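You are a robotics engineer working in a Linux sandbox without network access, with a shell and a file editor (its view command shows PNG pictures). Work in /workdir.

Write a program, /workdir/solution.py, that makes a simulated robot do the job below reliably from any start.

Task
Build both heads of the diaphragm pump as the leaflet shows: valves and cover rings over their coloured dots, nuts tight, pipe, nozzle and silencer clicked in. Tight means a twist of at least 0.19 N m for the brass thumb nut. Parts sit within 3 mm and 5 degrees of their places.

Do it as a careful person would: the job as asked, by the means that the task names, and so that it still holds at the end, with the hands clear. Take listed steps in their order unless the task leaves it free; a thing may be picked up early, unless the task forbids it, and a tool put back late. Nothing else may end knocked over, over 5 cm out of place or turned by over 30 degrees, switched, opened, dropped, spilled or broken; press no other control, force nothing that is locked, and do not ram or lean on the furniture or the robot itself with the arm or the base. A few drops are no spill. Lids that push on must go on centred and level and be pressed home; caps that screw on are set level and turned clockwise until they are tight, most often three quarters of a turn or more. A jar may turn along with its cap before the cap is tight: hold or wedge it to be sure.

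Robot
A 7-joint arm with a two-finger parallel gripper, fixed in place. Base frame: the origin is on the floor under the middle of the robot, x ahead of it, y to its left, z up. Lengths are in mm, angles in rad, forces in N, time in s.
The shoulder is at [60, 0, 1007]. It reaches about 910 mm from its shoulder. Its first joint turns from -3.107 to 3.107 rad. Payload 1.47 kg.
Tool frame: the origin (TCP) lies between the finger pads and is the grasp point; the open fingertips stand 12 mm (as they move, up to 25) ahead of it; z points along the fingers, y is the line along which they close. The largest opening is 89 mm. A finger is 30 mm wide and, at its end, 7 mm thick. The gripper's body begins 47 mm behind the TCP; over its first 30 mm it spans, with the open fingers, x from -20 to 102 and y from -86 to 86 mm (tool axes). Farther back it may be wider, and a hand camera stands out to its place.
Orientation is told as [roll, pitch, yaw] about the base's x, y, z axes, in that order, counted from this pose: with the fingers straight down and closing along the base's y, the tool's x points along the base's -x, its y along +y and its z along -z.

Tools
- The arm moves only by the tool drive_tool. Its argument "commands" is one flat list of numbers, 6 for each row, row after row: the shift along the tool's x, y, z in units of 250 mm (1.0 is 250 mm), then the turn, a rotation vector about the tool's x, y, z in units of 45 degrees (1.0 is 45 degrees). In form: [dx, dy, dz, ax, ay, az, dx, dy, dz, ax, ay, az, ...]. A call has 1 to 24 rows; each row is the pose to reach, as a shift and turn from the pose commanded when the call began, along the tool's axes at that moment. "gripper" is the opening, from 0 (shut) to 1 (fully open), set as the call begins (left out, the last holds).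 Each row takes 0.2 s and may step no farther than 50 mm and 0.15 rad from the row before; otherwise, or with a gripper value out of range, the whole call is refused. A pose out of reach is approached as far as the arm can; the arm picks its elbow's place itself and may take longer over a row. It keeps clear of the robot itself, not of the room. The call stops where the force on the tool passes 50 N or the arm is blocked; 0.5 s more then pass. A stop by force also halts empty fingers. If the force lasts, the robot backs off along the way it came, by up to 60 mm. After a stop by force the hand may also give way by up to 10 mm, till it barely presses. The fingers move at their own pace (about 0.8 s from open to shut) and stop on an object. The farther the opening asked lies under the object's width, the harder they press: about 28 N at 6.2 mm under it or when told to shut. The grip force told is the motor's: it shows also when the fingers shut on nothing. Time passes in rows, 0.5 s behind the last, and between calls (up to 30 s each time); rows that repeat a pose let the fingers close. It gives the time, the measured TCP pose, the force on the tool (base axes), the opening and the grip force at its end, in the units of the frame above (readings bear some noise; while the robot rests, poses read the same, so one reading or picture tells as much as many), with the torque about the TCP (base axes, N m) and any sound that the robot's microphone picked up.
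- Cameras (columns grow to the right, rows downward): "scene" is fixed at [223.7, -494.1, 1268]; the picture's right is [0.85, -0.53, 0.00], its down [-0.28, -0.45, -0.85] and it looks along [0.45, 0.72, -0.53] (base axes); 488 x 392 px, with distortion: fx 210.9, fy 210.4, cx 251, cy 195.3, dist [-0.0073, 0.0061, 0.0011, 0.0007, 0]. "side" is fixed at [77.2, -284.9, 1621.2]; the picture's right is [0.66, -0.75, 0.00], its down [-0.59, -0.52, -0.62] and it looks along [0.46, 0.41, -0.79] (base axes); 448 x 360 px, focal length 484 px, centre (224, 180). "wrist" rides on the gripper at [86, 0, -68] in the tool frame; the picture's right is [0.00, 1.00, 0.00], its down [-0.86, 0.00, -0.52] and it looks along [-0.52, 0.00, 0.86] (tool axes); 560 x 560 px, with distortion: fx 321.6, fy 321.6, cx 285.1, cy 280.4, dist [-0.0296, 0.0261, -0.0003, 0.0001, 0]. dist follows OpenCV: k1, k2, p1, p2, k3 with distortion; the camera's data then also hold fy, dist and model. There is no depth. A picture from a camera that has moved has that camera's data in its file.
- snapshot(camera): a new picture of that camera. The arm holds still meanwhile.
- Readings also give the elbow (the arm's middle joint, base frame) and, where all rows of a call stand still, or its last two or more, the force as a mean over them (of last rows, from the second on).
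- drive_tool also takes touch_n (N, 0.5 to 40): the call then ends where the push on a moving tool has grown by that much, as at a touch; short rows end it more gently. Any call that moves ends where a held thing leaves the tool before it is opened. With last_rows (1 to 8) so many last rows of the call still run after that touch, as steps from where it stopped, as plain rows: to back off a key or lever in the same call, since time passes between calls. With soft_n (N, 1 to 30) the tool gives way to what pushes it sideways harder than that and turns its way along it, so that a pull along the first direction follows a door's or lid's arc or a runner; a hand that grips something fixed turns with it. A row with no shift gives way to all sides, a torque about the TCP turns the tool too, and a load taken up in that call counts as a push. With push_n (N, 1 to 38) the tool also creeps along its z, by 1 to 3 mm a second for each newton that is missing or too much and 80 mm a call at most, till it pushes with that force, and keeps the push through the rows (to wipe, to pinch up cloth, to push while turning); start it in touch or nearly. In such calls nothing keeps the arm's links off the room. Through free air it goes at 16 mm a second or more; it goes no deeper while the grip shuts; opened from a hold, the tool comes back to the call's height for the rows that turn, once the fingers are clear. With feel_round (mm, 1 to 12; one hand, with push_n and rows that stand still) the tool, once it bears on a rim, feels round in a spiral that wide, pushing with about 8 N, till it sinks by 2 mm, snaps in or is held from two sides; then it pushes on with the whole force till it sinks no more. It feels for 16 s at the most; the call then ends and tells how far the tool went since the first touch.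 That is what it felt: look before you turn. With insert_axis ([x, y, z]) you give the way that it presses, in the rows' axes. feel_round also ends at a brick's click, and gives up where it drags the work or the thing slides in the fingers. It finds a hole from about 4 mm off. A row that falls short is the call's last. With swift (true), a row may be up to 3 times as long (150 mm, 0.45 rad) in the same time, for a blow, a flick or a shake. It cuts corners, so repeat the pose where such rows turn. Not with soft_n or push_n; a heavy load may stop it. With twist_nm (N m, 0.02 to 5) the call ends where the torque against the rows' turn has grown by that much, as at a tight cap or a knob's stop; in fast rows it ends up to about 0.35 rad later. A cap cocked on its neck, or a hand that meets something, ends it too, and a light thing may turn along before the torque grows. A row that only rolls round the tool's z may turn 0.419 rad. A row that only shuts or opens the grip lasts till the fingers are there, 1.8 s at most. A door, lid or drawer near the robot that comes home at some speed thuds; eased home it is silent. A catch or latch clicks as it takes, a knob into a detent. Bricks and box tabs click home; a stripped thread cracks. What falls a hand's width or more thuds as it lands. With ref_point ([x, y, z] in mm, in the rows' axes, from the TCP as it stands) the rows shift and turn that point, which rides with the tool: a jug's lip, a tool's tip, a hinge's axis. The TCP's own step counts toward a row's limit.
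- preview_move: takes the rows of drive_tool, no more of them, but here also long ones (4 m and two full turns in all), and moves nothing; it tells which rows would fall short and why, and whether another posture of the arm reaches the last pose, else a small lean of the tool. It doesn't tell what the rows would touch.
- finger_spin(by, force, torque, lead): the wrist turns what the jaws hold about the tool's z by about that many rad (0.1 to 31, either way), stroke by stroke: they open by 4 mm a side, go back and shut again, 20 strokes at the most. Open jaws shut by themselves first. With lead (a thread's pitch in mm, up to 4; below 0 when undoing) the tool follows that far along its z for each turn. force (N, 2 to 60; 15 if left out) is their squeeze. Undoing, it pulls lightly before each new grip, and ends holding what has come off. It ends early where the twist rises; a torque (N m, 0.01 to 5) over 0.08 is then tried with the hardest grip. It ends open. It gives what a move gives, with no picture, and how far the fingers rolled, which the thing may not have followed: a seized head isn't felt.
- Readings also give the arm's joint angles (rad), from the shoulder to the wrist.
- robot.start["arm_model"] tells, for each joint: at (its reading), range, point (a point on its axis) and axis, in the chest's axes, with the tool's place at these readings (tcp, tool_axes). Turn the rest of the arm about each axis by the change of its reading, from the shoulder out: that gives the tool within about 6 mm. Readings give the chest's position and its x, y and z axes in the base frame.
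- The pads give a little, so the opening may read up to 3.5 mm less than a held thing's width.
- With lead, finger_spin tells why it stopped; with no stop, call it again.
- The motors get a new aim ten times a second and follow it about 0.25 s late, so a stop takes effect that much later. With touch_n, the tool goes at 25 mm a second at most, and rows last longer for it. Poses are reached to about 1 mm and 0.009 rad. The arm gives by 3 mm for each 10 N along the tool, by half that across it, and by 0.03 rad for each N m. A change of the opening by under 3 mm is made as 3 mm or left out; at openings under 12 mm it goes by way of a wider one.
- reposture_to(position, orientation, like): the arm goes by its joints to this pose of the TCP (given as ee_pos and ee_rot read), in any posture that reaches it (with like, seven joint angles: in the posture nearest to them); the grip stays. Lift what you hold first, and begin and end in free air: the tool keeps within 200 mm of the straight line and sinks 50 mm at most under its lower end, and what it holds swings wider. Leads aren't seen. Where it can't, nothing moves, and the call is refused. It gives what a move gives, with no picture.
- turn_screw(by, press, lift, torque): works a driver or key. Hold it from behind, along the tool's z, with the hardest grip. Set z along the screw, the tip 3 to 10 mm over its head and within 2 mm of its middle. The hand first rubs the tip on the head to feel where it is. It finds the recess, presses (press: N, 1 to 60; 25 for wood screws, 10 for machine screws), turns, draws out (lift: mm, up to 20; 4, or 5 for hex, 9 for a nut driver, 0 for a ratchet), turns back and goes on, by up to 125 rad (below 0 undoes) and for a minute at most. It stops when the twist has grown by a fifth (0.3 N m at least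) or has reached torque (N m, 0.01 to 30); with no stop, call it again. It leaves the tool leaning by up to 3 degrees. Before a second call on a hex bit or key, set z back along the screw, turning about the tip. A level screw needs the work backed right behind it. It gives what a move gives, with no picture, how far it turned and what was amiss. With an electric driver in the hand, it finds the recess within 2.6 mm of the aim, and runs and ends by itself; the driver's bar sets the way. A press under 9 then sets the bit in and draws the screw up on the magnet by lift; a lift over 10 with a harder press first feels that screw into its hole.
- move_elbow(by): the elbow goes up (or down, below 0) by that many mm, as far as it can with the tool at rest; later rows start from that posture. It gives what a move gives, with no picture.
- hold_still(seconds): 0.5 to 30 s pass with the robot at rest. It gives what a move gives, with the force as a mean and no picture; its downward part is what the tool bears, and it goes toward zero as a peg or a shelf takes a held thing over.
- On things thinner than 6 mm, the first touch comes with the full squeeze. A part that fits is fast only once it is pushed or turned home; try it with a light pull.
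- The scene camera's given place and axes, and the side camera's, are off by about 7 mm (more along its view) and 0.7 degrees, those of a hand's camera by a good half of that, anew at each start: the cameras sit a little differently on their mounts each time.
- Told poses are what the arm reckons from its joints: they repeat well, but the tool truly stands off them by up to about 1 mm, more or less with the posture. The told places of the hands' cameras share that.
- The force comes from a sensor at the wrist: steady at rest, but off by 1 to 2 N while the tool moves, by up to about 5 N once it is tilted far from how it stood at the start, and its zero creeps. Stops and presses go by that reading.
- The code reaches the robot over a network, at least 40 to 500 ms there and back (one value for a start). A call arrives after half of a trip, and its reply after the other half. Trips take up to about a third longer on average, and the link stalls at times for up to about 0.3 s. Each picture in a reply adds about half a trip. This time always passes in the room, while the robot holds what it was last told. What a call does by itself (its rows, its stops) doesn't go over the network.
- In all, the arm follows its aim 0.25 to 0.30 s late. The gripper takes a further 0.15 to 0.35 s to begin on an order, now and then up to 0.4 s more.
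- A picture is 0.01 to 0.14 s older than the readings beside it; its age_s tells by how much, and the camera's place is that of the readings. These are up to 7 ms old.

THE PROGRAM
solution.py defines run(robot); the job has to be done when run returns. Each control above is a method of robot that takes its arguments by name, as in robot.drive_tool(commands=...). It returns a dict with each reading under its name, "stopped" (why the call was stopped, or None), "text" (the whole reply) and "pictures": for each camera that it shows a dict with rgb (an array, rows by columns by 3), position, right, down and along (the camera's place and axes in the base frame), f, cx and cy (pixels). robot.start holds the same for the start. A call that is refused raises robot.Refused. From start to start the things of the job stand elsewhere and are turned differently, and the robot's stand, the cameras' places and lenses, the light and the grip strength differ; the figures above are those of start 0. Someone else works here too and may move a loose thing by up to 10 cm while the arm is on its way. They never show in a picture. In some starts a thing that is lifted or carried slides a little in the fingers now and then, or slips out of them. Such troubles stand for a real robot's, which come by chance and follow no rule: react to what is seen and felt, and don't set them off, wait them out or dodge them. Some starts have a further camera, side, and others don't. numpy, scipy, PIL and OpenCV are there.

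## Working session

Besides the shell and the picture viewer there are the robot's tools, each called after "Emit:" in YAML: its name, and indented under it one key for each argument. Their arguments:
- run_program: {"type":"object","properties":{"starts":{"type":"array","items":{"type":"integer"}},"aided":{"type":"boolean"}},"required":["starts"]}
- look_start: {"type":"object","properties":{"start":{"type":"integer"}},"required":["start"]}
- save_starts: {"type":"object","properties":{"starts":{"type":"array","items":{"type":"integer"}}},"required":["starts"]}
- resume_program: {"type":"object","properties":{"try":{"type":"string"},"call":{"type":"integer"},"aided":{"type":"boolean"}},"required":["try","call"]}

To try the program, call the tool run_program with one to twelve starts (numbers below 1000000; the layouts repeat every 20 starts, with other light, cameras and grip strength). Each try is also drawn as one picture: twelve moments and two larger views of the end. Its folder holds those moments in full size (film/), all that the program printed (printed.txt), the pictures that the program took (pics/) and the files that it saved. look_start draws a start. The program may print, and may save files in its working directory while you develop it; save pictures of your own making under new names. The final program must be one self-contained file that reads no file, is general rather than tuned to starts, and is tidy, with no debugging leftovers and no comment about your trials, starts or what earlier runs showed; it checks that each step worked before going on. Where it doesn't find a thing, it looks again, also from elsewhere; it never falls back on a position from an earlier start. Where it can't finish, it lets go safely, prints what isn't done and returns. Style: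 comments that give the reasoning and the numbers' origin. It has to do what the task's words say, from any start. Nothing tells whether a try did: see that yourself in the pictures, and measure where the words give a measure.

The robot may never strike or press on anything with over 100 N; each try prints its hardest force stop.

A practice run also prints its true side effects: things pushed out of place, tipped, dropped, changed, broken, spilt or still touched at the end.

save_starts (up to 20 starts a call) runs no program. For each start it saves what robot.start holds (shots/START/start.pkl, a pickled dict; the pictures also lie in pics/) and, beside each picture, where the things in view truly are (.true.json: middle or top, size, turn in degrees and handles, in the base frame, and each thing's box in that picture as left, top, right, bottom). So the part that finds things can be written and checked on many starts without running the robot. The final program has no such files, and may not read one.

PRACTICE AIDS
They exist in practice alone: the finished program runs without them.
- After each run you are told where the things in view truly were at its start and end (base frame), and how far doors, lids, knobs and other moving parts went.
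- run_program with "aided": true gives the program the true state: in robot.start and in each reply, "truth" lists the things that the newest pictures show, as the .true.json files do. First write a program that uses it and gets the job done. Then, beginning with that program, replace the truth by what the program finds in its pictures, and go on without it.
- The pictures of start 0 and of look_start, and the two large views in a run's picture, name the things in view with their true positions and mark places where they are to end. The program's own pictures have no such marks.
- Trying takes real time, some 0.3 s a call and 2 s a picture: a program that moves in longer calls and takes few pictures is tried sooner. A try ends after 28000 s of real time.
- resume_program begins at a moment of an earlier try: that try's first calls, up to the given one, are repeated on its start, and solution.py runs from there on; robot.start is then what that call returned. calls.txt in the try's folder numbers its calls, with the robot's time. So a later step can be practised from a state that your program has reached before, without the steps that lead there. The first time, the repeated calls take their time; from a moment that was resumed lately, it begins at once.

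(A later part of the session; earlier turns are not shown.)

```bash
cd /workdir && cat tmp/ex0.txt | grep -v Trouble | tail -3; (OMP_NUM_THREADS=1 timeout 560 python3 dev/exam1.py '*' 0 2 > tmp/e0.txt 2>&1 & OMP_NUM_THREADS=1 timeout 560 python3 dev/exam1.py '*' 1 2 > tmp/e1.txt 2>&1; wait); cat tmp/e0.txt tmp/e1.txt | sort -k1,1n -k2,2n | cut -c1-190
```

```text
027_start192 6 6
027_start194 6 6
027_start198 2 2
160 394 green valve old [717.2 360.1 731.5] 1 0.71 new [(731.5, 1, 0.71, 987), (731.3, 179, 0.7, 988)] -> 1 
165 826 nozzle old [671.1 177.8 729.9] 99 0.83 new [(729.9, 99, 0.83, 870), (732.8, 74, 0.46, 875)] -> 99 
165 902 nozzle old [ 597.6 -139.   730.4] 89 0.82 new [(730.4, 89, 0.82, 884), (729.6, 85, 0.44, 880)] -> 89 
165 990 nozzle old [ 600.7 -139.1  743.7] 0 0.82 new [(743.7, 0, 0.82, 811), (743.2, 180, 0.3, 819)] -> 0 
165 1084 nozzle old [677.1 -27.3 730.1] 90 0.91 new [(730.1, 90, 0.91, 859), (730.1, 90, 0.46, 837)] -> 90 
165 1150 nozzle old [ 597.9 -138.9  730.1] 89 0.82 new [(730.1, 89, 0.82, 884), (729.9, 84, 0.47, 874)] -> 89 
165 1240 nozzle old [ 599.8 -139.6  743.7] 0 0.88 new [(743.7, 0, 0.88, 812), (743.1, 180, 0.32, 823)] -> 0 
171 485 silver cover old [ 720.3 -263.5  733.8] 0 0.89 new [(733.8, 0, 0.89, 1976), (733.5, 180, 0.84, 1436)] -> 0 
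174 455 green valve old [539.7 694.9 735.5] 146 0.51 new [(735.6, 36, 0.51, 439), (735.5, 146, 0.51, 439)] -> 146 
174 599 green valve old [546.7 687.6 730.2] 143 0.5 new [(735.6, 150, 0.46, 470), (735.0, 29, 0.48, 473)] -> 29 
174 987 green valve old [548.3 689.  729.4] 149 0.5 new [(731.2, 31, 0.53, 441), (730.5, 149, 0.52, 440)] -> 31 
174 1193 green valve old [549.4 369.  748.9] 66 0.48 new [(748.9, 114, 0.47, 252), (748.9, 66, 0.48, 243)] -> 66 
174 1307 green valve old [540.1 675.  732.3] 72 0.45 new [(732.3, 72, 0.45, 629), (732.3, 108, 0.44, 632)] -> 72 
174 1451 green valve old [539.8 698.9 738.3] 132 0.51 new [(738.3, 132, 0.51, 414), (738.0, 53, 0.48, 417)] -> 132 
174 1621 green valve old [546.9 699.6 729.8] 143 0.49 new [(729.8, 143, 0.49, 399), (729.9, 37, 0.49, 404)] -> 143 
175 249 valve block old [ 499.1 -315.9  731.3] 0 0.98 new [(731.3, 0, 0.98, 1295), (731.5, 180, 0.63, 1365)] -> 0 
180 206 valve block old [481.9 -30.7 733.2] 0 0.86 new [(733.2, 0, 0.86, 1337), (733.6, 180, 0.57, 1408)] -> 0 
180 659 thumb nut old [467.8 288.  728.8] 0 0.82 new [(728.8, 0, 0.82, 664), (729.6, 179, 0.52, 784)] -> 0 
181 228 diaphragm old [524.1 -97.  773.8] 0 0.0 new [(773.8, 0, 0.0, 0), (773.8, 180, 0.0, 0)] -> 0 
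181 265 diaphragm old [ 528.1 -109.8  796. ] 126 0.16 new [(796.0, 126, 0.16, 706), (796.8, 47, 0.14, 1024)] -> 126 
181 304 diaphragm old [ 510.2 -141.3  750. ] 72 0.29 new [(749.2, 97, 0.33, 382), (750.0, 72, 0.29, 188)] -> 72 
181 341 diaphragm old [ 415.5 -115.6  788.1] 3 0.65 new [(788.1, 3, 0.65, 308), (788.1, 177, 0.0, 25)] -> 3 TAKEN
181 417 diaphragm old [ 416.7 -115.8  792.2] 162 0.39 new [(792.2, 162, 0.39, 522), (787.7, 19, 0.38, 639)] -> 162 TAKEN
181 443 diaphragm old [ 231.5 -139.   740.2] 89 0.6 new [(744.5, 90, 0.65, 707), (744.2, 90, 0.55, 782)] -> 90 
181 482 diaphragm old [ 416.  -115.9  788.5] 1 0.59 new [(791.2, 161, 0.42, 507), (788.5, 1, 0.59, 572)] -> 1 TAKEN
181 521 diaphragm old [ 419.5 -169.8  741.4] 75 0.17 new [(743.6, 75, 0.17, 613), (744.2, 106, 0.14, 789)] -> 75 
181 590 diaphragm old [ 511.8 -224.8  734.2] 141 0.0 new [(734.2, 39, 0.4, 80), (738.1, 141, 0.34, 120)] -> 39 
181 631 diaphragm old [ 430.3 -164.8  734.4] 85 0.26 new [(743.5, 74, 0.19, 533), (744.0, 109, 0.13, 720)] -> 74 
181 679 diaphragm old [588.  -79.5 732.6] 179 0.76 new [(732.6, 179, 0.76, 765), (733.1, 0, 0.41, 1114)] -> 179 
181 747 diaphragm old [359.8 138.7 732.3] 180 0.85 new [(732.3, 180, 0.85, 934), (732.6, 0, 0.39, 1333)] -> 180 
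181 831 diaphragm old [351.8 152.1 733.2] 31 0.76 new [(733.2, 31, 0.76, 1282), (737.3, 149, 0.45, 988)] -> 31 
181 1401 thumb nut old [645.1 198.1 729.6] 178 0.65 new [(729.6, 178, 0.65, 616), (728.8, 0, 0.49, 528)] -> 178 
181 1479 thumb nut old [ 502.  -262.6  729.4] 178 0.69 new [(729.4, 178, 0.69, 787), (728.8, 0, 0.51, 672)] -> 178 
181 1559 thumb nut old [ 502.8 -255.3  734.1] 89 0.73 new [(734.1, 89, 0.73, 761), (733.9, 92, 0.56, 769)] -> 89 
181 1636 thumb nut old [ 500.3 -259.9  729.6] 1 0.87 new [(729.6, 1, 0.87, 673), (729.7, 178, 0.57, 775)] -> 1 
188 245 valve block old [ 607.2 -120.5  732.2] 0 0.94 new [(732.2, 0, 0.94, 1416), (732.4, 180, 0.62, 1486)] -> 0 
192 326 red valve old [466.8 266.4 731. ] 0 0.85 new [(731.0, 0, 0.85, 990), (731.0, 179, 0.84, 984)] -> 0 
192 531 green valve old [559.4 423.  728. ] 90 0.77 new [(728.0, 90, 0.77, 1021), (728.0, 91, 0.76, 1026)] -> 90 
192 594 green valve old [479.5 335.3 728.1] 90 0.8 new [(728.1, 90, 0.8, 1033), (728.1, 90, 0.8, 1033)] -> 90 
192 672 green valve old [420.1 123.9 731.2] 180 0.85 new [(731.2, 180, 0.85, 987), (731.2, 0, 0.84, 987)] -> 180 
192 1012 thumb nut old [802.4 306.3 727.3] 1 0.78 new [(727.3, 1, 0.78, 451), (730.8, 165, 0.5, 515)] -> 1 
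192 1105 thumb nut old [ 539.7 -159.   728.1] 1 0.81 new [(728.1, 1, 0.81, 674), (728.6, 177, 0.49, 774)] -> 1 
193 246 valve block old [ 428.4 -292.   732.3] 0 0.95 new [(732.3, 0, 0.95, 1409), (732.6, 180, 0.63, 1479)] -> 0 
193 455 green valve old [538.7  43.2 728.2] 90 0.84 new [(728.2, 90, 0.83, 638), (728.2, 90, 0.84, 637)] -> 90 
193 508 green valve old [579.1  53.6 727.7] 89 0.44 new [(727.7, 89, 0.44, 701), (727.7, 91, 0.44, 699)] -> 89 
193 577 green valve old [572.7  61.3 727.8] 90 0.81 new [(727.8, 90, 0.81, 827), (727.8, 90, 0.81, 828)] -> 90 
193 653 green valve old [ 439.8 -260.6  727.9] 89 0.87 new [(727.9, 89, 0.87, 1039), (727.9, 91, 0.87, 1038)] -> 89 
193 739 green valve old [ 440.5 -264.   730.8] 1 0.84 new [(730.8, 1, 0.84, 977), (730.8, 179, 0.84, 979)] -> 1 
194 359 red valve old [ 343.3 -288.   731. ] 180 0.88 new [(731.0, 180, 0.88, 984), (731.0, 0, 0.87, 980)] -> 180 
194 689 thumb nut old [397.4  16.1 725.1] 2 0.71 new [(728.5, 176, 0.7, 794), (727.8, 0, 0.49, 653)] -> 176 
194 769 thumb nut old [397.3  16.2 725.3] 4 0.68 new [(728.5, 177, 0.65, 790), (727.8, 0, 0.5, 655)] -> 177 
194 871 thumb nut old [ 491.7 -175.2  845.9] 175 0.71 new [(845.9, 175, 0.71, 703), (842.7, 1, 0.69, 594)] -> 175 
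194 942 thumb nut old [382.  -16.6 732.8] 88 0.69 new [(732.8, 88, 0.69, 758), (733.6, 93, 0.53, 765)] -> 88 
194 1026 thumb nut old [ 539.6 -300.3  728.1] 1 0.88 new [(728.1, 1, 0.88, 676), (728.8, 178, 0.55, 777)] -> 1 
196 355 green valve old [474.4 256.8 731. ] 180 0.78 new [(731.0, 180, 0.78, 990), (731.0, 0, 0.78, 990)] -> 180 
198 383 green valve old [276.9 440.1 730.7] 0 0.77 new [(730.7, 0, 0.77, 988), (730.7, 180, 0.76, 988)] -> 0 
198 463 green valve old [276.9 439.9 730.7] 1 0.76 new [(730.7, 1, 0.76, 987), (730.7, 179, 0.75, 988)] -> 1 
```

```bash
cd /workdir && ls runs/027_start198/*.jpg; grep "seen green" runs/027_start198/log.txt; python3 - <<'E'
import cv2,numpy as np,glob
u=sorted(glob.glob('runs/027_start198/*unseen.jpg'))
fs=['runs/027_start181/o0443_examined0.jpg','runs/027_start181/o0443_examined1.jpg']+u[:2]
ims=[cv2.imread(f) for f in fs]
ims=[cv2.resize(im if i<2 else im[380:780,360:760],(600,600),interpolation=cv2.INTER_AREA) for i,im in enumerate(ims)]
cv2.imwrite('tmp/a.png',np.vstack([np.hstack(ims[:2]),np.hstack(ims[2:])]))
E
```

```text
runs/027_start198/o0312_unseen.jpg
runs/027_start198/o0315_trouble.jpg
runs/027_start198/o0383_examined0.jpg
runs/027_start198/o0383_examined1.jpg
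runs/027_start198/o0391_unseen.jpg
runs/027_start198/o0394_trouble.jpg
runs/027_start198/o0463_examined0.jpg
runs/027_start198/o0463_examined1.jpg
[276] seen green valve [-0.45  0.65 -0.   -0.    0.   -0.  ] 0.701 199 grip [1.57 0.   0.  ] 26
[312] seen green valve [ 0.01  0.5  -0.   -0.    0.    0.  ] 0.468 199 grip [1.57 0.   0.  ] 26
[391] seen green valve [ 0.12  0.47  0.   -0.    0.    0.  ] 0.472 199 grip [1.57 0.   0.  ] 26
[471] seen green valve [-0.05  0.19 -0.   -0.   -0.    0.  ] 0.558 199 grip [1.57 0.   0.  ] 26
```

View /workdir/tmp/a.png

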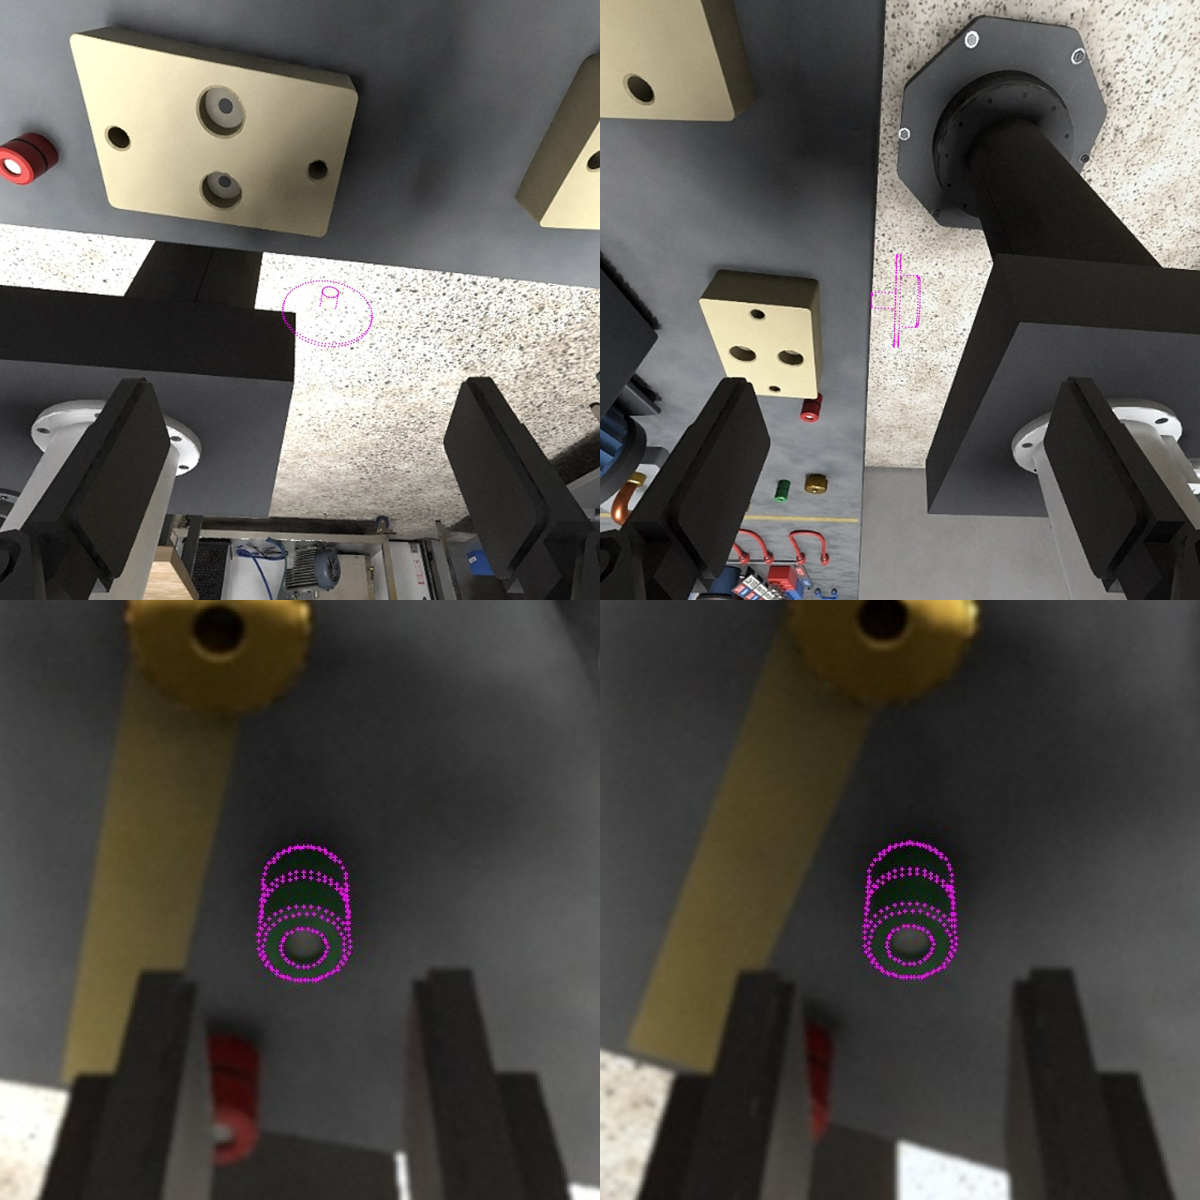

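```bash
cd /workdir && ls && wc -l src/*.py && cat dev/build.sh && cat src/10_geometry.py src/20_kit.py
```

```text
dev
pics
runs
shots
solution.py
src
start0
tmp
   252 src/10_geometry.py
   200 src/20_kit.py
   174 src/30_vision.py
   255 src/35_finding.py
   264 src/40_arm.py
   201 src/50_planning.py
   299 src/60_bench.py
   544 src/70_building.py
  2189 total
#!/bin/bash
# usage: build.sh [extra.py]   (dev build)   |  build.sh final
cd /workdir
if [ "$1" = final ]; then cat src/*.py | grep -v '#DEV$' > solution.py
else cat dev/devhead.py src/*.py $1 > solution.py; fi
python3 -c "import ast;ast.parse(open('solution.py').read())"
from functools import cached_property, lru_cache
from itertools import islice, product
from operator import itemgetter

import cv2
import numpy as np
from scipy.spatial.transform import Rotation

PI = np.pi


# ---------------------------------------------------------------------------
# Poses (4 x 4 matrices; mm and rad)
# ---------------------------------------------------------------------------

def pose_of(position, rotation):
    pose = np.eye(4)
    pose[:3, :3], pose[:3, 3] = rotation, position
    return pose


def frame(x=0.0, y=0.0, z=0.0, yaw=0.0):
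    """An upright frame."""
    return pose_of((x, y, z), Rotation.from_euler("z", yaw).as_matrix())


def twist(step):
    """A shift and a rotation vector, six numbers, as a pose."""
    return pose_of(step[:3], Rotation.from_rotvec(step[3:]).as_matrix())


def tilted(about_x, about_y=0.0):
    return pose_of((0, 0, 0), Rotation.from_euler("xy", [about_x, about_y]).as_matrix())


def inverse(pose):
    return pose_of(-pose[:3, :3].T @ pose[:3, 3], pose[:3, :3].T)


def apply(pose, points):
    return np.asarray(points, float) @ pose[:3, :3].T + pose[:3, 3]


def raised(pose, height):
    return frame(z=height) @ pose


def at_height(pose, z):
    return raised(pose, z - pose[2, 3])


def yaw_of(pose):
    return np.arctan2(pose[1, 0], pose[0, 0])


def lean_of(pose):
    """The angle between a frame's z and the vertical."""
    return np.arccos(np.clip(pose[2, 2], -1, 1))


def apart(a, b):
    """The level distance between two poses."""
    return np.linalg.norm(a[:2, 3] - b[:2, 3])


def wrap(angle):
    return (angle + PI) % (2 * PI) - PI


def unit(vectors):
    return vectors / np.maximum(np.linalg.norm(vectors, axis=-1, keepdims=True), 1e-9)


# ---------------------------------------------------------------------------
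# Shapes: edges to match with a picture, and solids that hide or obstruct
# ---------------------------------------------------------------------------
# An edge is (points, tangents, radius). With a radius it is one side of a
# tube's outline, which moves round the tube with the viewpoint.

def ring(x, y, z, radius):
    count = int(16 + 3.2 * radius)
    angle = (np.arange(count) + 0.5) * 2 * PI / count
    c, s = np.cos(angle), np.sin(angle)
    return [(np.c_[x + radius * c, y + radius * s, np.full(count, z)],
             np.c_[-s, c, 0 * c], np.zeros(count))]


def line(a, b, radius=0.0, spacing=2.5):
    a, b = np.array(a, float), np.array(b, float)
    count = max(3, int(np.linalg.norm(b - a) / spacing))
    share = (np.arange(count)[:, None] + 0.5) / count
    return [(a + (b - a) * share, np.tile(unit(b - a), (count, 1)), np.full(count, radius))]


def tube(a, b, radius, spacing=1.5):
    return line(a, b, radius, spacing) + line(b, a, radius, spacing)


def rectangle(half_x, half_y, z, corner):
    """The four straight sides of a rectangle with rounded corners."""
    x, y = half_x - corner, half_y - corner
    return [edge for s in (-1, 1)
            for edge in line((-x, s * half_y, z), (x, s * half_y, z))
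            + line((s * half_x, -y, z), (s * half_x, y, z))]


def box(low, high):
    return [(False, np.array(low, float), np.array(high, float))]


def post(x, y, bottom, top, radius):
    return [(True, np.array([x - radius, y - radius, bottom], float),
             np.array([x + radius, y + radius, top], float))]


def surface(is_round, low, high, spacing):
    axes = [np.linspace(a, b, int(np.ceil((b - a) / spacing)) + 1) for a, b in zip(low, high)]
    grid = np.stack(np.meshgrid(*axes), axis=-1).reshape(-1, 3)
    grid = grid[np.any((grid == low) | (grid == high), axis=1)]
    if is_round:
        middle = (low + high)[:2] / 2
        out = grid[:, :2] - middle
        grid[:, :2] = middle + unit(out) * np.abs(out).max(axis=1, keepdims=True)
    return grid


class Shape:
    def __init__(self, edges, solids):
        self.edges = edges
        self.points, self.tangents, self.radii = (
            np.concatenate([edge[i] for edge in edges or ring(0, 0, 0, 0)]) for i in range(3))
        self.solids = solids
        bounds = np.array([corner for _, *corners in solids for corner in corners])
        self.top, self.corners = bounds[:, 2].max(), np.array(list(product(*zip(bounds.min(0), bounds.max(0)))))

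    @cached_property
    def skin(self):
        """Points on the solids, 5 mm apart at the most."""
        return np.concatenate([surface(*solid, 5) for solid in self.solids])

    def joined(self, other, offset):
        """This shape with another one added, shifted by offset."""
        return Shape(self.edges + [(other.points + offset, other.tangents, other.radii)],
                     self.solids + [(is_round, low + offset, high + offset) for is_round, low, high in other.solids])

    def outline(self, eye):
        """The edge points as seen from eye (in the shape's own frame)."""
        toward = eye - self.points
        toward -= self.tangents * np.sum(toward * self.tangents, axis=1, keepdims=True)
        sine = self.radii[:, None] / np.linalg.norm(toward, axis=1, keepdims=True)
        toward = unit(toward)
        across = np.cross(self.tangents, toward) * np.sqrt(np.maximum(1 - sine ** 2, 0))
        return self.points + self.radii[:, None] * (toward * sine + across)

    def hides(self, points, eye, grow):
        """Whether the sight lines from points to eye cross a solid, grown by some mm."""
        ray = eye - points
        ray = np.where(np.abs(ray) < 1e-9, 1e-9, ray)
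        hidden = np.zeros(len(points), bool)
        for is_round, low, high in self.solids:
            first, second = (low - grow - points) / ray, (high + grow - points) / ray
            enter = np.minimum(first, second).max(axis=1)
            leave = np.maximum(first, second).min(axis=1)
            if is_round:
                offset = points[:, :2] - (low + high)[:2] / 2
                radius = (high[0] - low[0]) / 2 + grow
                a, b = np.sum(ray[:, :2] ** 2, axis=1), np.sum(offset * ray[:, :2], axis=1)
                root = np.sqrt(np.maximum(b * b - a * (np.sum(offset ** 2, axis=1) - radius ** 2), 0))
                enter, leave = np.maximum(enter, (-b - root) / a), np.minimum(leave, (root - b) / a)
            hidden |= np.minimum(leave, 1) > np.maximum(enter, 0)
        return hidden

    def distances(self, points, limit):
        """How near the points (in the shape's frame) come to each solid, up to limit; below 0 is inside."""
        least, most = points.min(axis=0) - limit, points.max(axis=0) + limit
        nearest = []
        for is_round, low, high in self.solids:
            if np.all(low < most) and np.all(high > least):
                offset = np.abs(points[points[:, 2] < high[2] + limit] - (low + high) / 2)
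                out = offset - (high - low) / 2
                if is_round:
                    out = np.c_[np.hypot(offset[:, 0], offset[:, 1]) - (high - low)[0] / 2, out[:, 2]]
                nearest.append(np.min(np.linalg.norm(np.maximum(out, 0), axis=1) + np.minimum(out.max(axis=1), 0)))
        return [distance for distance in nearest if distance < limit]


def clearances(points, obstacles, limit):
    """The distances under limit between the points and the solids of the (shape, pose) pairs."""
    distances = []
    for shape, pose in obstacles:
        low = points[points[:, 2] < apply(pose, shape.corners)[:, 2].max() + limit]
        distances += shape.distances(apply(inverse(pose), low), limit) if len(low) else []
    return np.array(distances)


def clearance(points, obstacles, limit):
    return clearances(points, obstacles, limit).min(initial=limit)


def lathe(sections, rings):
    """A turned body about z: sections are (bottom, top, radius), rings its round edges as (z, radius)."""
    sides = [edge for bottom, top, radius in sections if top - bottom > 4
             for edge in tube((0, 0, bottom + 1), (0, 0, top - 1), radius)]
    return Shape(sides + [edge for z, radius in rings for edge in ring(0, 0, z, radius)],
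                 [solid for section in sections for solid in post(0, 0, *section)])


def ground(x, y, floor, things):
    """The height of the topmost solid at these places, of things that stand upright on floor."""
    heights = np.full(x.shape, float(floor))
    for shape, pose in things:
        local = apply(inverse(pose), np.stack([x, y, heights], axis=-1))[..., :2]
        for _, low, high in shape.solids if lean_of(pose) < 0.05 else ():
            inside = np.all((local > low[:2]) & (local < high[:2]), axis=-1)
            heights[inside] = np.maximum(heights[inside], pose[2, 3] + high[2])
    return heights


class Pattern:
    """A thing's colours from above, in percent of the bench's, as measured in survey pictures.

    patches are rounded boxes, painted in order. They are matched at height
    over the bench, on a grid of cell mm, through yaws up to period (0 for a
    round thing). weights are those of brightness, red-green and yellow-blue.
    """

    def __init__(self, patches, height, cell, period, weights=(1, 1, 1), border=8):
        self.patches, self.height, self.cell, self.period = patches, height, cell, period
        self.weights, self.border = weights, border
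        self.radius = max(np.hypot(abs(x) + half_x, abs(y) + half_y) + radius
                          for x, y, half_x, half_y, radius, _ in patches)

    def paint(self, x, y):
        """The colours at these places, and which of them lie within the border."""
        colours, window = np.full(x.shape + (3,), 100.0), np.zeros(x.shape, bool)
        for middle_x, middle_y, half_x, half_y, radius, colour in self.patches:
            distance = np.hypot(np.maximum(abs(x - middle_x) - half_x, 0), np.maximum(abs(y - middle_y) - half_y, 0))
            colours[distance <= radius] = colour
            window |= distance <= radius + self.border
        return colours, window


def patch(x, y, half_x, half_y, colour):
    return [(x, y, half_x, half_y, 0, colour)]


def spot(x, y, radius, colour):
    return [(x, y, 0, 0, radius, colour)]


def shifted(patches, offset):
    return [(x + offset[0], y + offset[1], *rest) for x, y, *rest in patches]


# ---------------------------------------------------------------------------
# The kit. Sizes were measured by fitting these shapes to close pictures.
# ---------------------------------------------------------------------------

BENCH_Z = 720.0                 # first guess; the calibration measures it
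DECK = 66.2                     # the crankcase's top face over the bench
STUD_TOP = 128.0
HEAD_X, STUD_Y, PORT_X = 55.0, 35.5, 14.0
BLOCK_H, COVER_H, TRAY_H = 24.0, 28.0, 17.0
SIDES = (-1, 1)

# The crankcase's frame: origin on the bench under the middle of the deck,
# x to the right as one faces the name plate, y toward the motor.
CASE = Shape(
    rectangle(88, 46, DECK, 9)
    + [edge for s in SIDES for radius in (5, 11) for edge in ring(s * HEAD_X, 0, DECK, radius)]
    + [edge for s in SIDES for t in SIDES
       for edge in tube((s * HEAD_X, t * STUD_Y, DECK + 4), (s * HEAD_X, t * STUD_Y, STUD_TOP - 2), 2.8, 3)],
    box((-88, -46, 0), (88, 46, DECK)) + box((-37, 46, 0), (37, 146, 78)) + box((-22, 66, 70), (22, 116, 97))
    + [solid for s in SIDES for t in SIDES for solid in post(s * HEAD_X, t * STUD_Y, DECK, STUD_TOP, 2.8)])
CASE_PATCHES = (patch(0, 0, 88, 46, (90, 90, 93)) + patch(0, 84, 34, 38, (52, 68, 90))
                + patch(0, 133, 30, 11, (55, 55, 57)) + patch(0, 90, 18, 18, (68, 72, 78))
                + spot(-HEAD_X, 0, 11, (120, 120, 120)) + spot(HEAD_X, 0, 11, (120, 120, 120)))

TRAY = Shape(rectangle(90, 56, TRAY_H, 6), box((-90, -56, 0), (90, 56, TRAY_H)))
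TRAY_PATCHES = patch(0, 0, 90, 56, (122, 123, 123))

# The leaflet is only an obstacle: an A3 sheet that leans back at 61 degrees.
# Its pattern is its pale lower margin, with bare bench in front and at both ends.
LEAFLET = Shape([edge for a, b in (((-210, 0), (210, 0)), ((-210, 0), (-210, 297)), ((210, 0), (210, 297)))
                 for edge in line((*a, 0), (*b, 0), spacing=8)], box((-210, 0, -150), (210, 297, 0)))
LEAFLET_LEAN = twist([0, 0, 0, np.radians(61), 0, 0])
LEAFLET_PATTERN = Pattern(patch(0, 0, 290, 16, (100, 100, 100)) + patch(0, 8, 210, 8, (150, 147, 138)),
                          height=5, cell=5, period=2 * PI, border=0)


class Kind:
    """A sort of part. Its origin is the middle of the face that it rests on when fitted.

    patches are its colours when upright, pattern its looks on the bench, and
    period the turn after which it looks the same (0 if it is round).
    An upright part is gripped across its width, with the fingertips at one of
    the heights tips. A fallen one is gripped at one of the holds: a point, the
    axis along which the fingers close (0 for x, 2 for z) and the width there.
    rests are the tilts about x at which it can be let go so that it stays
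    upright, on its side and upside down. marks are points that look red (1)
    or green (-1). A reversible part is the same at both ends.
    """

    def __init__(self, name, shape, patches, pattern, period, width, tips, holds, rests, marks=(), is_reversible=False):
        self.name, self.shape, self.patches, self.pattern, self.period = name, shape, patches, pattern, period
        self.width, self.tips, self.holds, self.rests, self.marks = width, tips, holds, rests, marks
        low, high = shape.skin.min(axis=0), shape.skin.max(axis=0)
        self.below = max(-low[2], 0)            # how far a stem reaches under the origin
        self.middle = (low + high) / 2
        self.radius = np.linalg.norm(shape.skin - self.middle, axis=1).max()
        self.flip = frame(*self.middle) @ tilted(PI) @ frame(*-self.middle)
        self.is_plate, self.is_reversible = width > 50, is_reversible


# Let go at a slight tilt, a stubby part settles by itself; the valve would topple only at 0.6.
STUBBY_RESTS = ((0, 0.2), (PI / 2, PI / 2 + 0.2), (PI,))


def plate(name, height, rings, patches, period, marks=()):
    """rings are the round edges of its ports and hollows, as (x, z, radius)."""
    corners = [(s * 24, t * 40) for s in SIDES for t in SIDES]
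    shape = Shape(rectangle(28, 44, height, 4) + rectangle(28, 44, 0, 4)
                  + [edge for corner in corners for edge in tube((*corner, 3), (*corner, height - 3), 4, 2.5)]
                  + [edge for s in SIDES for z in (0, height) for edge in ring(0, s * STUD_Y, z, 3.5)]
                  + [edge for x, z, radius in rings for edge in ring(x, 0, z, radius)],
                  box((-28, -44, 0), (28, 44, height)))
    holds = ([((0, y, height / 2), 0, 56) for y in (0, -30, 30)]
             + [((x, y, height / 2), 2, height) for x in (-16, 16) for y in (0, -30, 30)])
    return Kind(name, shape, patches, Pattern(patches, height, 3, period), period, 56, (5, 11, height - 8), holds,
                ((0,), (PI / 2,), (PI,)), marks)


def ports(colour):
    return spot(-PORT_X, 0, 7.5, colour) + spot(PORT_X, 0, 7.5, colour)


def cover(name, colour):
    """Its green ring is on -x, its red ring on +x."""
    patches = (patch(0, 0, 28, 44, colour) + spot(-PORT_X, 0, 12, (80, 135, 100))
               + spot(PORT_X, 0, 12, (165, 90, 95)) + ports(0.7 * np.array(colour)))
    rings = [(s * PORT_X, z, radius) for s in SIDES for z, radius in ((COVER_H, 8), (COVER_H, 12), (0, 8))]
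    marks = [(ring(s * PORT_X, 0, COVER_H, 10)[0][0], s) for s in SIDES]
    return plate(name, COVER_H, rings, patches, 2 * PI, marks)


def valve(name, colour):
    """Its shiny top may look white, and the yellow tape may lie under it: only red and green count."""
    rings = [(10 + s * z, radius) for s in SIDES for z, radius in ((10, 3.55), (10, 6.25), (9.1, 7), (0.75, 7))]
    shape = lathe([(0, 0.9, 6.25), (0.9, 19.1, 7), (19.1, 20, 6.25)], rings)
    patches = spot(0, 0, 7.5, colour)
    holds = [((0, 0, z), 0, 14) for z in (10, 5, 14.5, 17)] + [((0, 0, 10), 2, 20)]
    return Kind(name, shape, patches, Pattern(patches, 14, 2, 0, (0.15, 1.3, 0.2)), 0, 14, (12, 14), holds,
                STUBBY_RESTS[:2], [(ring(0, 0, 17, 5.5)[0][0], np.sign(colour[0] - colour[1]))], True)


def diaphragm():
    """Let go at a tilt of up to 1.4, it drops onto its rim and stem."""
    shape = lathe([(-12, 0, 4), (0, 2, 23), (2, 10.6, 13), (10.6, 11.6, 12.2)],
                  [(-12, 4), (0, 23.1), (2, 23.1), (10.6, 13.1), (11.6, 12.2)])
    black = spot(0, 0, 23, (55, 54, 54))
    return Kind("diaphragm", shape, black + spot(0, 0, 13, (134, 131, 126)), Pattern(black, 10, 3, 0), 0, 26, (3.5,),
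                [((0, 0, 7), 0, 26), ((0, 0, 1), 0, 46)], ((0,), (1.2, 1.3), (PI,)))


def nut():
    shape = lathe([(0, 5, 10), (5, 14.9, 12.3)], [(14.9, 3.3), (14.9, 12), (5, 12.3), (0, 10), (0, 3.3)])
    patches = spot(0, 0, 12.5, (152, 125, 67)) + spot(0, 0, 3.5, (90, 75, 45))
    holds = [((0, 0, z), 0, 24.6) for z in (10, 7, 13)] + [((0, 0, 7.5), 2, 15)]
    return Kind("thumb nut", shape, patches, Pattern(patches, 13, 2, 0, (0.5, 1, 1)), 0, 24.6, (4, 7), holds,
                STUBBY_RESTS)


# The pipe, the nozzle and the silencer have the same push-in stem and collar.
# The pipe's collars are chamfered.
STEM_RINGS = [(-12.6, 6.5), (-6.5, 7)]
PLUG = lathe([(-12.6, 0, 7), (0, 8.3, 10)], STEM_RINGS + [(0, 10), (8.3, 10)])
PIPE_PLUG = lathe([(-12.6, 0, 7), (0, 7.2, 10), (7.2, 8.3, 9)], STEM_RINGS + [(0.5, 10), (7.2, 10), (8, 9.15)])


def pipe():
    """It lies on its collars and its bar, at a tilt of 1.75."""
    shape = Shape(tube((-26, 0, 34.4), (26, 0, 34.4), 5.9), box((-44, -4.2, 30.2), (44, 4.2, 38.6)))
    for s in SIDES:
        leg = Shape(tube((0, 0, 10), (0, 0, 20), 5.9), post(0, 0, 8.3, 34, 5.9))
        shape = shape.joined(PIPE_PLUG.joined(leg, np.zeros(3)), np.array([s * 41, 0, 0]))
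    copper = (125, 85, 55)
    lying = patch(0, 20, 47, 6, copper) + patch(-41, -3, 7, 23, copper) + patch(41, -3, 7, 23, copper)
    holds = [((s * 41, 0, 6.5), 0, 20) for s in SIDES] + [((0, 0, 34.4), 2, 11.8)]
    return Kind("pipe", shape, patch(0, 0, 47, 7, copper), Pattern(lying, 10, 3, 2 * PI, (0.15, 1, 1)), PI, 11.8,
                (23.5,), holds, ((0,), (1.75,)))


def nozzle():
    """It lies on its collar and its tip, at a tilt of 1.75."""
    shape = PLUG.joined(lathe([(8.3, 33.5, 5.5)], [(33.5, 3.1)]), np.zeros(3))
    green = (44, 77, 49)
    holds = [((0, 0, 6.5), 0, 20), ((0, 0, 16), 0, 12), ((0, 0, 26), 0, 12), ((0, 0, 10.5), 2, 46)]
    return Kind("nozzle", shape, spot(0, 0, 10, green), Pattern(patch(0, 0, 22, 7, green), 10, 2, PI, (0.15, 1.3, 0.2)),
                0, 12, (10.5,), holds, ((0,), (1.75,)))


def silencer():
    shape = PLUG.joined(lathe([(9, 42.5, 10.8)], [(42.5, 10.6)]), np.zeros(3))
    holds = [((0, 0, z), 0, 21.6) for z in (15, 25, 35)] + [((0, 0, 15), 2, 55)]
    return Kind("silencer", shape, spot(0, 0, 11, (66, 36, 36)),
                Pattern(patch(0, 0, 26, 10, (110, 55, 55)), 14, 3, PI, (0.15, 1.3, 0.2)),
                0, 22, (20,), holds, ((0,), (PI / 2,), (PI,)))


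BLOCK = plate("valve block", BLOCK_H, [(-PORT_X, BLOCK_H, 7.3), (PORT_X, BLOCK_H, 7.3), (0, 0, 24)],
              patch(0, 0, 28, 44, (180, 169, 144)) + ports((113, 105, 88)), PI)
GREEN_VALVE, RED_VALVE = valve("green valve", (70, 118, 80)), valve("red valve", (140, 75, 72))
BLUE_COVER, SILVER_COVER = cover("blue cover", (46, 78, 129)), cover("silver cover", (148, 147, 146))
DIAPHRAGM, NUT, PIPE, NOZZLE, SILENCER = diaphragm(), nut(), pipe(), nozzle(), silencer()
PLUGS = (PIPE, NOZZLE, SILENCER)

# The tray's pockets hold these parts upright by their stems.
POCKETS = [(DIAPHRAGM, -62, 28), (DIAPHRAGM, 2, 28), (NOZZLE, 62, 28), (SILENCER, -62, -27), (PIPE, 21, -27)]


class Seat:
    """Where a part belongs, in the crankcase's frame.

    entry is how far over its seat the part first meets its stud or hole, and
    rest how far over it stands till it is screwed or pressed home. guides are
    the fitted parts that have its hole (none: the crankcase has it).
    """

    def __init__(self, kind, x, y, z, entry, guides=(), rest=0.0):
        self.kind, self.entry, self.guides, self.rest = kind, entry, guides, rest
        self.offset, self.pose = np.array([x, y, z], float), frame(x, y, z)


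def leaflet_steps():
    """The leaflet's steps in order; the seats within a step may be filled in any order.

    The dots on the crankcase read green, red, green, red from the left.
    """
    block_top = DECK + BLOCK_H
    cover_top = block_top + COVER_H
    diaphragms = [Seat(DIAPHRAGM, s * HEAD_X, 0, DECK, DIAPHRAGM.below) for s in SIDES]
    blocks = [Seat(BLOCK, s * HEAD_X, 0, DECK, STUD_TOP - DECK) for s in SIDES]
    valves = [Seat(kind, block.offset[0] + x, 0, block_top - 9.5, 9.5, [block])
              for block in blocks for kind, x in ((GREEN_VALVE, -PORT_X), (RED_VALVE, PORT_X))]
    covers = [Seat(kind, s * HEAD_X, 0, block_top, STUD_TOP - block_top)
              for s, kind in zip(SIDES, (BLUE_COVER, SILVER_COVER))]
    nuts = [Seat(NUT, s * HEAD_X, t * STUD_Y, cover_top, STUD_TOP - cover_top, rest=5.5)
            for s in SIDES for t in SIDES]
    pipe = [Seat(PIPE, 0, 0, cover_top, PIPE.below, covers, rest=2)]
    ends = [Seat(kind, s * (HEAD_X + PORT_X), 0, cover_top, kind.below, [under], rest)
            for s, kind, under, rest in zip(SIDES, (NOZZLE, SILENCER), covers, (7, 3))]
    return [diaphragms, blocks, valves, covers, nuts, pipe, ends]
```

```bash
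cd /workdir && cat src/30_vision.py
```

```text
# ---------------------------------------------------------------------------
# Fitting shapes to pictures
# ---------------------------------------------------------------------------

# The wrist camera's told place and axes in the tool frame, from comparing
# told camera poses with told tool poses.
MOUNT = pose_of((86.55, 0.0, -67.5), np.array(
    [[0, 1, 0], [-0.85568, 0, -0.5175], [-0.5175, 0, 0.85568]]).T)


class View:
    """A wrist picture, with the tool's pose and the hand's opening at that moment."""

    def __init__(self, picture, gap, correction):
        self.rgb = picture["rgb"].astype(np.float32)
        # The square root evens out edges in shadow and edges in light.
        self.tones = 20 * np.sqrt(self.rgb + 8)
        axes = np.column_stack([picture["right"], picture["down"], picture["along"]])
        self.told = pose_of(picture["position"], Rotation.from_matrix(axes).as_matrix())
        self.tool = self.told @ inverse(MOUNT)
        self.camera = self.told @ correction
        self.gap = gap
        self.focal = np.array([picture["f"], picture.get("fy", picture["f"])])
        self.centre = np.array([picture["cx"], picture["cy"]]) - 0.5
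        self.lens = np.array(picture.get("dist", np.zeros(5)), float)

    @property
    def eye(self):
        return self.camera[:3, 3]

    def project(self, points):
        local = (points - self.eye) @ self.camera[:3, :3]
        depth = np.maximum(local[..., 2], 1e-3)
        x, y = np.clip(local[..., 0] / depth, -2, 2), np.clip(local[..., 1] / depth, -2, 2)
        k1, k2, p1, p2, k3 = self.lens
        r2 = x * x + y * y
        radial = 1 + r2 * (k1 + r2 * (k2 + r2 * k3))
        return self.centre + self.focal * np.stack(
            [x * radial + 2 * p1 * x * y + p2 * (r2 + 2 * x * x),
             y * radial + 2 * p2 * x * y + p1 * (r2 + 2 * y * y)], axis=-1)

    def on_plane(self, pixels, z):
        """Where the rays through these pixels meet the level plane at z."""
        normal = (np.array(pixels, float).reshape(-1, 1, 2) - self.centre) / self.focal
        flat = cv2.undistortPoints(normal, np.eye(3), self.lens).reshape(-1, 2)
        rays = np.c_[flat, np.ones(len(flat))] @ self.camera[:3, :3].T
        return self.eye + rays * ((z - self.eye[2]) / np.minimum(rays[:, 2], -1e-3))[:, None]

    def shows(self, points, others=()):
        """Whether points are in the frame and hidden neither by the hand nor by others."""
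        pixels = self.project(points)
        seen = np.all((pixels > 5) & (pixels < np.array(self.rgb.shape[1::-1]) - 6), axis=1)
        for shape, pose in [(hand_shape(round(self.gap)), self.tool), *others]:
            back = inverse(pose)
            seen &= ~shape.hides(apply(back, points), apply(back, self.eye), 0.8)
        return seen

    def edges_of(self, shape, pose, others=()):
        """The shape's visible edge points, their pixels and the edges' normals in the picture."""
        eye = apply(inverse(pose), self.eye)
        local = shape.outline(eye)
        points = apply(pose, local)
        seen = ~shape.hides(local, eye, -0.4) & self.shows(points, others)
        points, tangents = points[seen], shape.tangents[seen] @ pose[:3, :3].T
        pixels = self.project(points)
        along = unit(self.project(points + 0.2 * tangents) - pixels)
        return points, pixels, along[:, ::-1] * [1, -1]

    def find_edges(self, pixels, normals, reach):
        """Along each normal: the offset (px) and the strength of the likeliest edge."""
        steps = np.arange(-reach - 1.5, reach + 1.51, 0.5)
        spots = pixels[:, None] + steps[:, None] * normals[:, None]
        along = (normals[:, ::-1] * [1, -1])[:, None]
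        profile = sum(sample(self.tones, spots + side * along) for side in (-1, 0, 1)) / 3
        slope = np.sqrt(np.mean((profile[:, 2:] - profile[:, :-2]) ** 2, axis=2))
        middle, steps = slope[:, 1:-1], steps[2:-2]
        is_peak = (middle >= slope[:, :-2]) & (middle > slope[:, 2:])
        merit = is_peak * np.sqrt(middle) * np.exp(-0.5 * (steps / (0.8 * reach)) ** 2)
        rows, best = np.arange(len(pixels)), merit.argmax(axis=1)
        before, peak, after = (slope[rows, best + i] for i in range(3))
        fine = 0.25 * (before - after) / np.minimum(before - 2 * peak + after, -1e-6)
        return steps[best] + np.clip(fine, -0.5, 0.5), np.where(merit[rows, best] > 0, peak, 0)

    def matches(self, shape, pose, others, reach):
        """Points, their misses (px), their weights and the misses' slope by position."""
        points, pixels, normals = self.edges_of(shape, pose, others)
        if len(points) == 0:
            return points, np.zeros(0), np.zeros(0), points
        miss, strength = self.find_edges(pixels, normals, reach)
        slope = np.column_stack([np.sum((self.project(points + 0.01 * axis) - pixels) * normals, axis=1)
                                 for axis in np.eye(3)]) / 0.01
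        # The cameras' grain makes slopes of up to about 3.
        return points, miss, np.clip((strength - 3) / 5, 0, 1), slope


def sample(image, pixels, method=cv2.INTER_CUBIC):
    pixels = pixels.astype(np.float32)
    return cv2.remap(image, pixels[..., 0], pixels[..., 1], method, borderMode=cv2.BORDER_REPLICATE)


def motion_slope(points, slope, pivot):
    """The misses' slope by a shift and turn along the axes of the frame pivot."""
    axes = pivot[:3, :3]
    return np.c_[slope @ axes, np.cross(points - pivot[:3, 3], slope) @ axes]


def solve_robustly(slopes, misses, weights, scale, stiffness, pull):
    """The step that best explains the misses; those beyond scale (px) fade out (Cauchy)."""
    step = np.zeros(slopes.shape[1])
    for round_ in range(6):
        fade = weights / (1 + ((misses - slopes @ step) / (scale * (3 if round_ == 0 else 1))) ** 2)
        normal = slopes.T @ (slopes * fade[:, None]) + np.diag(stiffness)
        step = np.linalg.solve(normal, slopes.T @ (fade * misses) - stiffness * pull)
    return step


class Fit:
    """A shape's pose, refined from a guess on the edges in some views.

    spread is how far the guess may be off (three shifts, three turns) along
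    the axes of pivot, a frame given in the shape's own. share is the part of
    the visible edge that lies on an edge of the pictures in the end.
    """

    def __init__(self, views, shape, guess, spread, others=(), pivot=np.eye(4), reaches=(5, 3, 2, 1.5)):
        def matches(reach):
            return map(np.concatenate, zip(*(view.matches(shape, self.pose, others, reach) for view in views)))

        stiffness = 1 / np.maximum(spread, 1e-5) ** 2
        self.pose, self.step = guess, np.zeros(6)
        for reach in reaches:
            points, miss, weight, slope = matches(reach)
            self.step += solve_robustly(motion_slope(points, slope, self.pose @ pivot), miss, weight,
                                        max(0.5, reach / 3), stiffness, self.step)
            self.pose = guess @ pivot @ twist(self.step) @ inverse(pivot)
        _, miss, weight, _ = matches(2)
        self.count = len(miss)
        self.share = np.sum(weight * (np.abs(miss) < 0.9)) / max(len(miss), 12)


def adjust_jointly(views, shape, pose, correction, height_spread):
    """The camera's correction and the pump's pose that suit all the views at once, and the share of edges found.

    The views keep the cameras so found.
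    """
    # Expected errors: the mount 4 mm (more along its view) and 0.4 degrees;
    # the crankcase stands level; each told pose is good to 0.15 mm.
    spread = np.r_[4, 4, 10, np.full(3, 0.008), 20, 20, height_spread, 0.002, 0.002, 0.2, np.full(3 * len(views), 0.15)]
    total = np.zeros(len(spread))
    for reach in (9, 7, 5, 4, 3, 2, 2, 1.5):
        slopes, misses, weights = [], [], []
        for i, view in enumerate(views):
            view.camera = frame(*total[12 + 3 * i:15 + 3 * i]) @ view.told @ correction @ twist(total[:6])
            points, miss, weight, slope = view.matches(shape, pose @ twist(total[6:12]), (), reach)
            block = np.zeros((len(miss), len(spread)))
            block[:, :6] = -motion_slope(points, slope, view.camera)
            block[:, 6:12] = motion_slope(points, slope, pose @ twist(total[6:12]))
            block[:, 12 + 3 * i:15 + 3 * i] = -slope
            slopes.append(block), misses.append(miss), weights.append(weight)
        miss, weight = np.concatenate(misses), np.concatenate(weights)
        total += solve_robustly(np.vstack(slopes), miss, weight, max(0.5, reach / 3), spread ** -2, total)
    share = np.mean(weight * (np.abs(miss) < 0.9))
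    return correction @ twist(total[:6]), pose @ twist(total[6:12]), share


def calibrate(views, shape, pose, correction, height_spread):
    """The best joint adjustment from poses round the guess; from 10 mm off, one may lock onto the wrong edges."""
    def adjusted(start):
        return adjust_jointly(views, shape, start, correction, height_spread)

    starts = [pose @ frame(x, y) for x, y in product((0, -9, 9), repeat=2)]
    return adjusted(max(starts, key=lambda start: adjusted(start)[2]))
```

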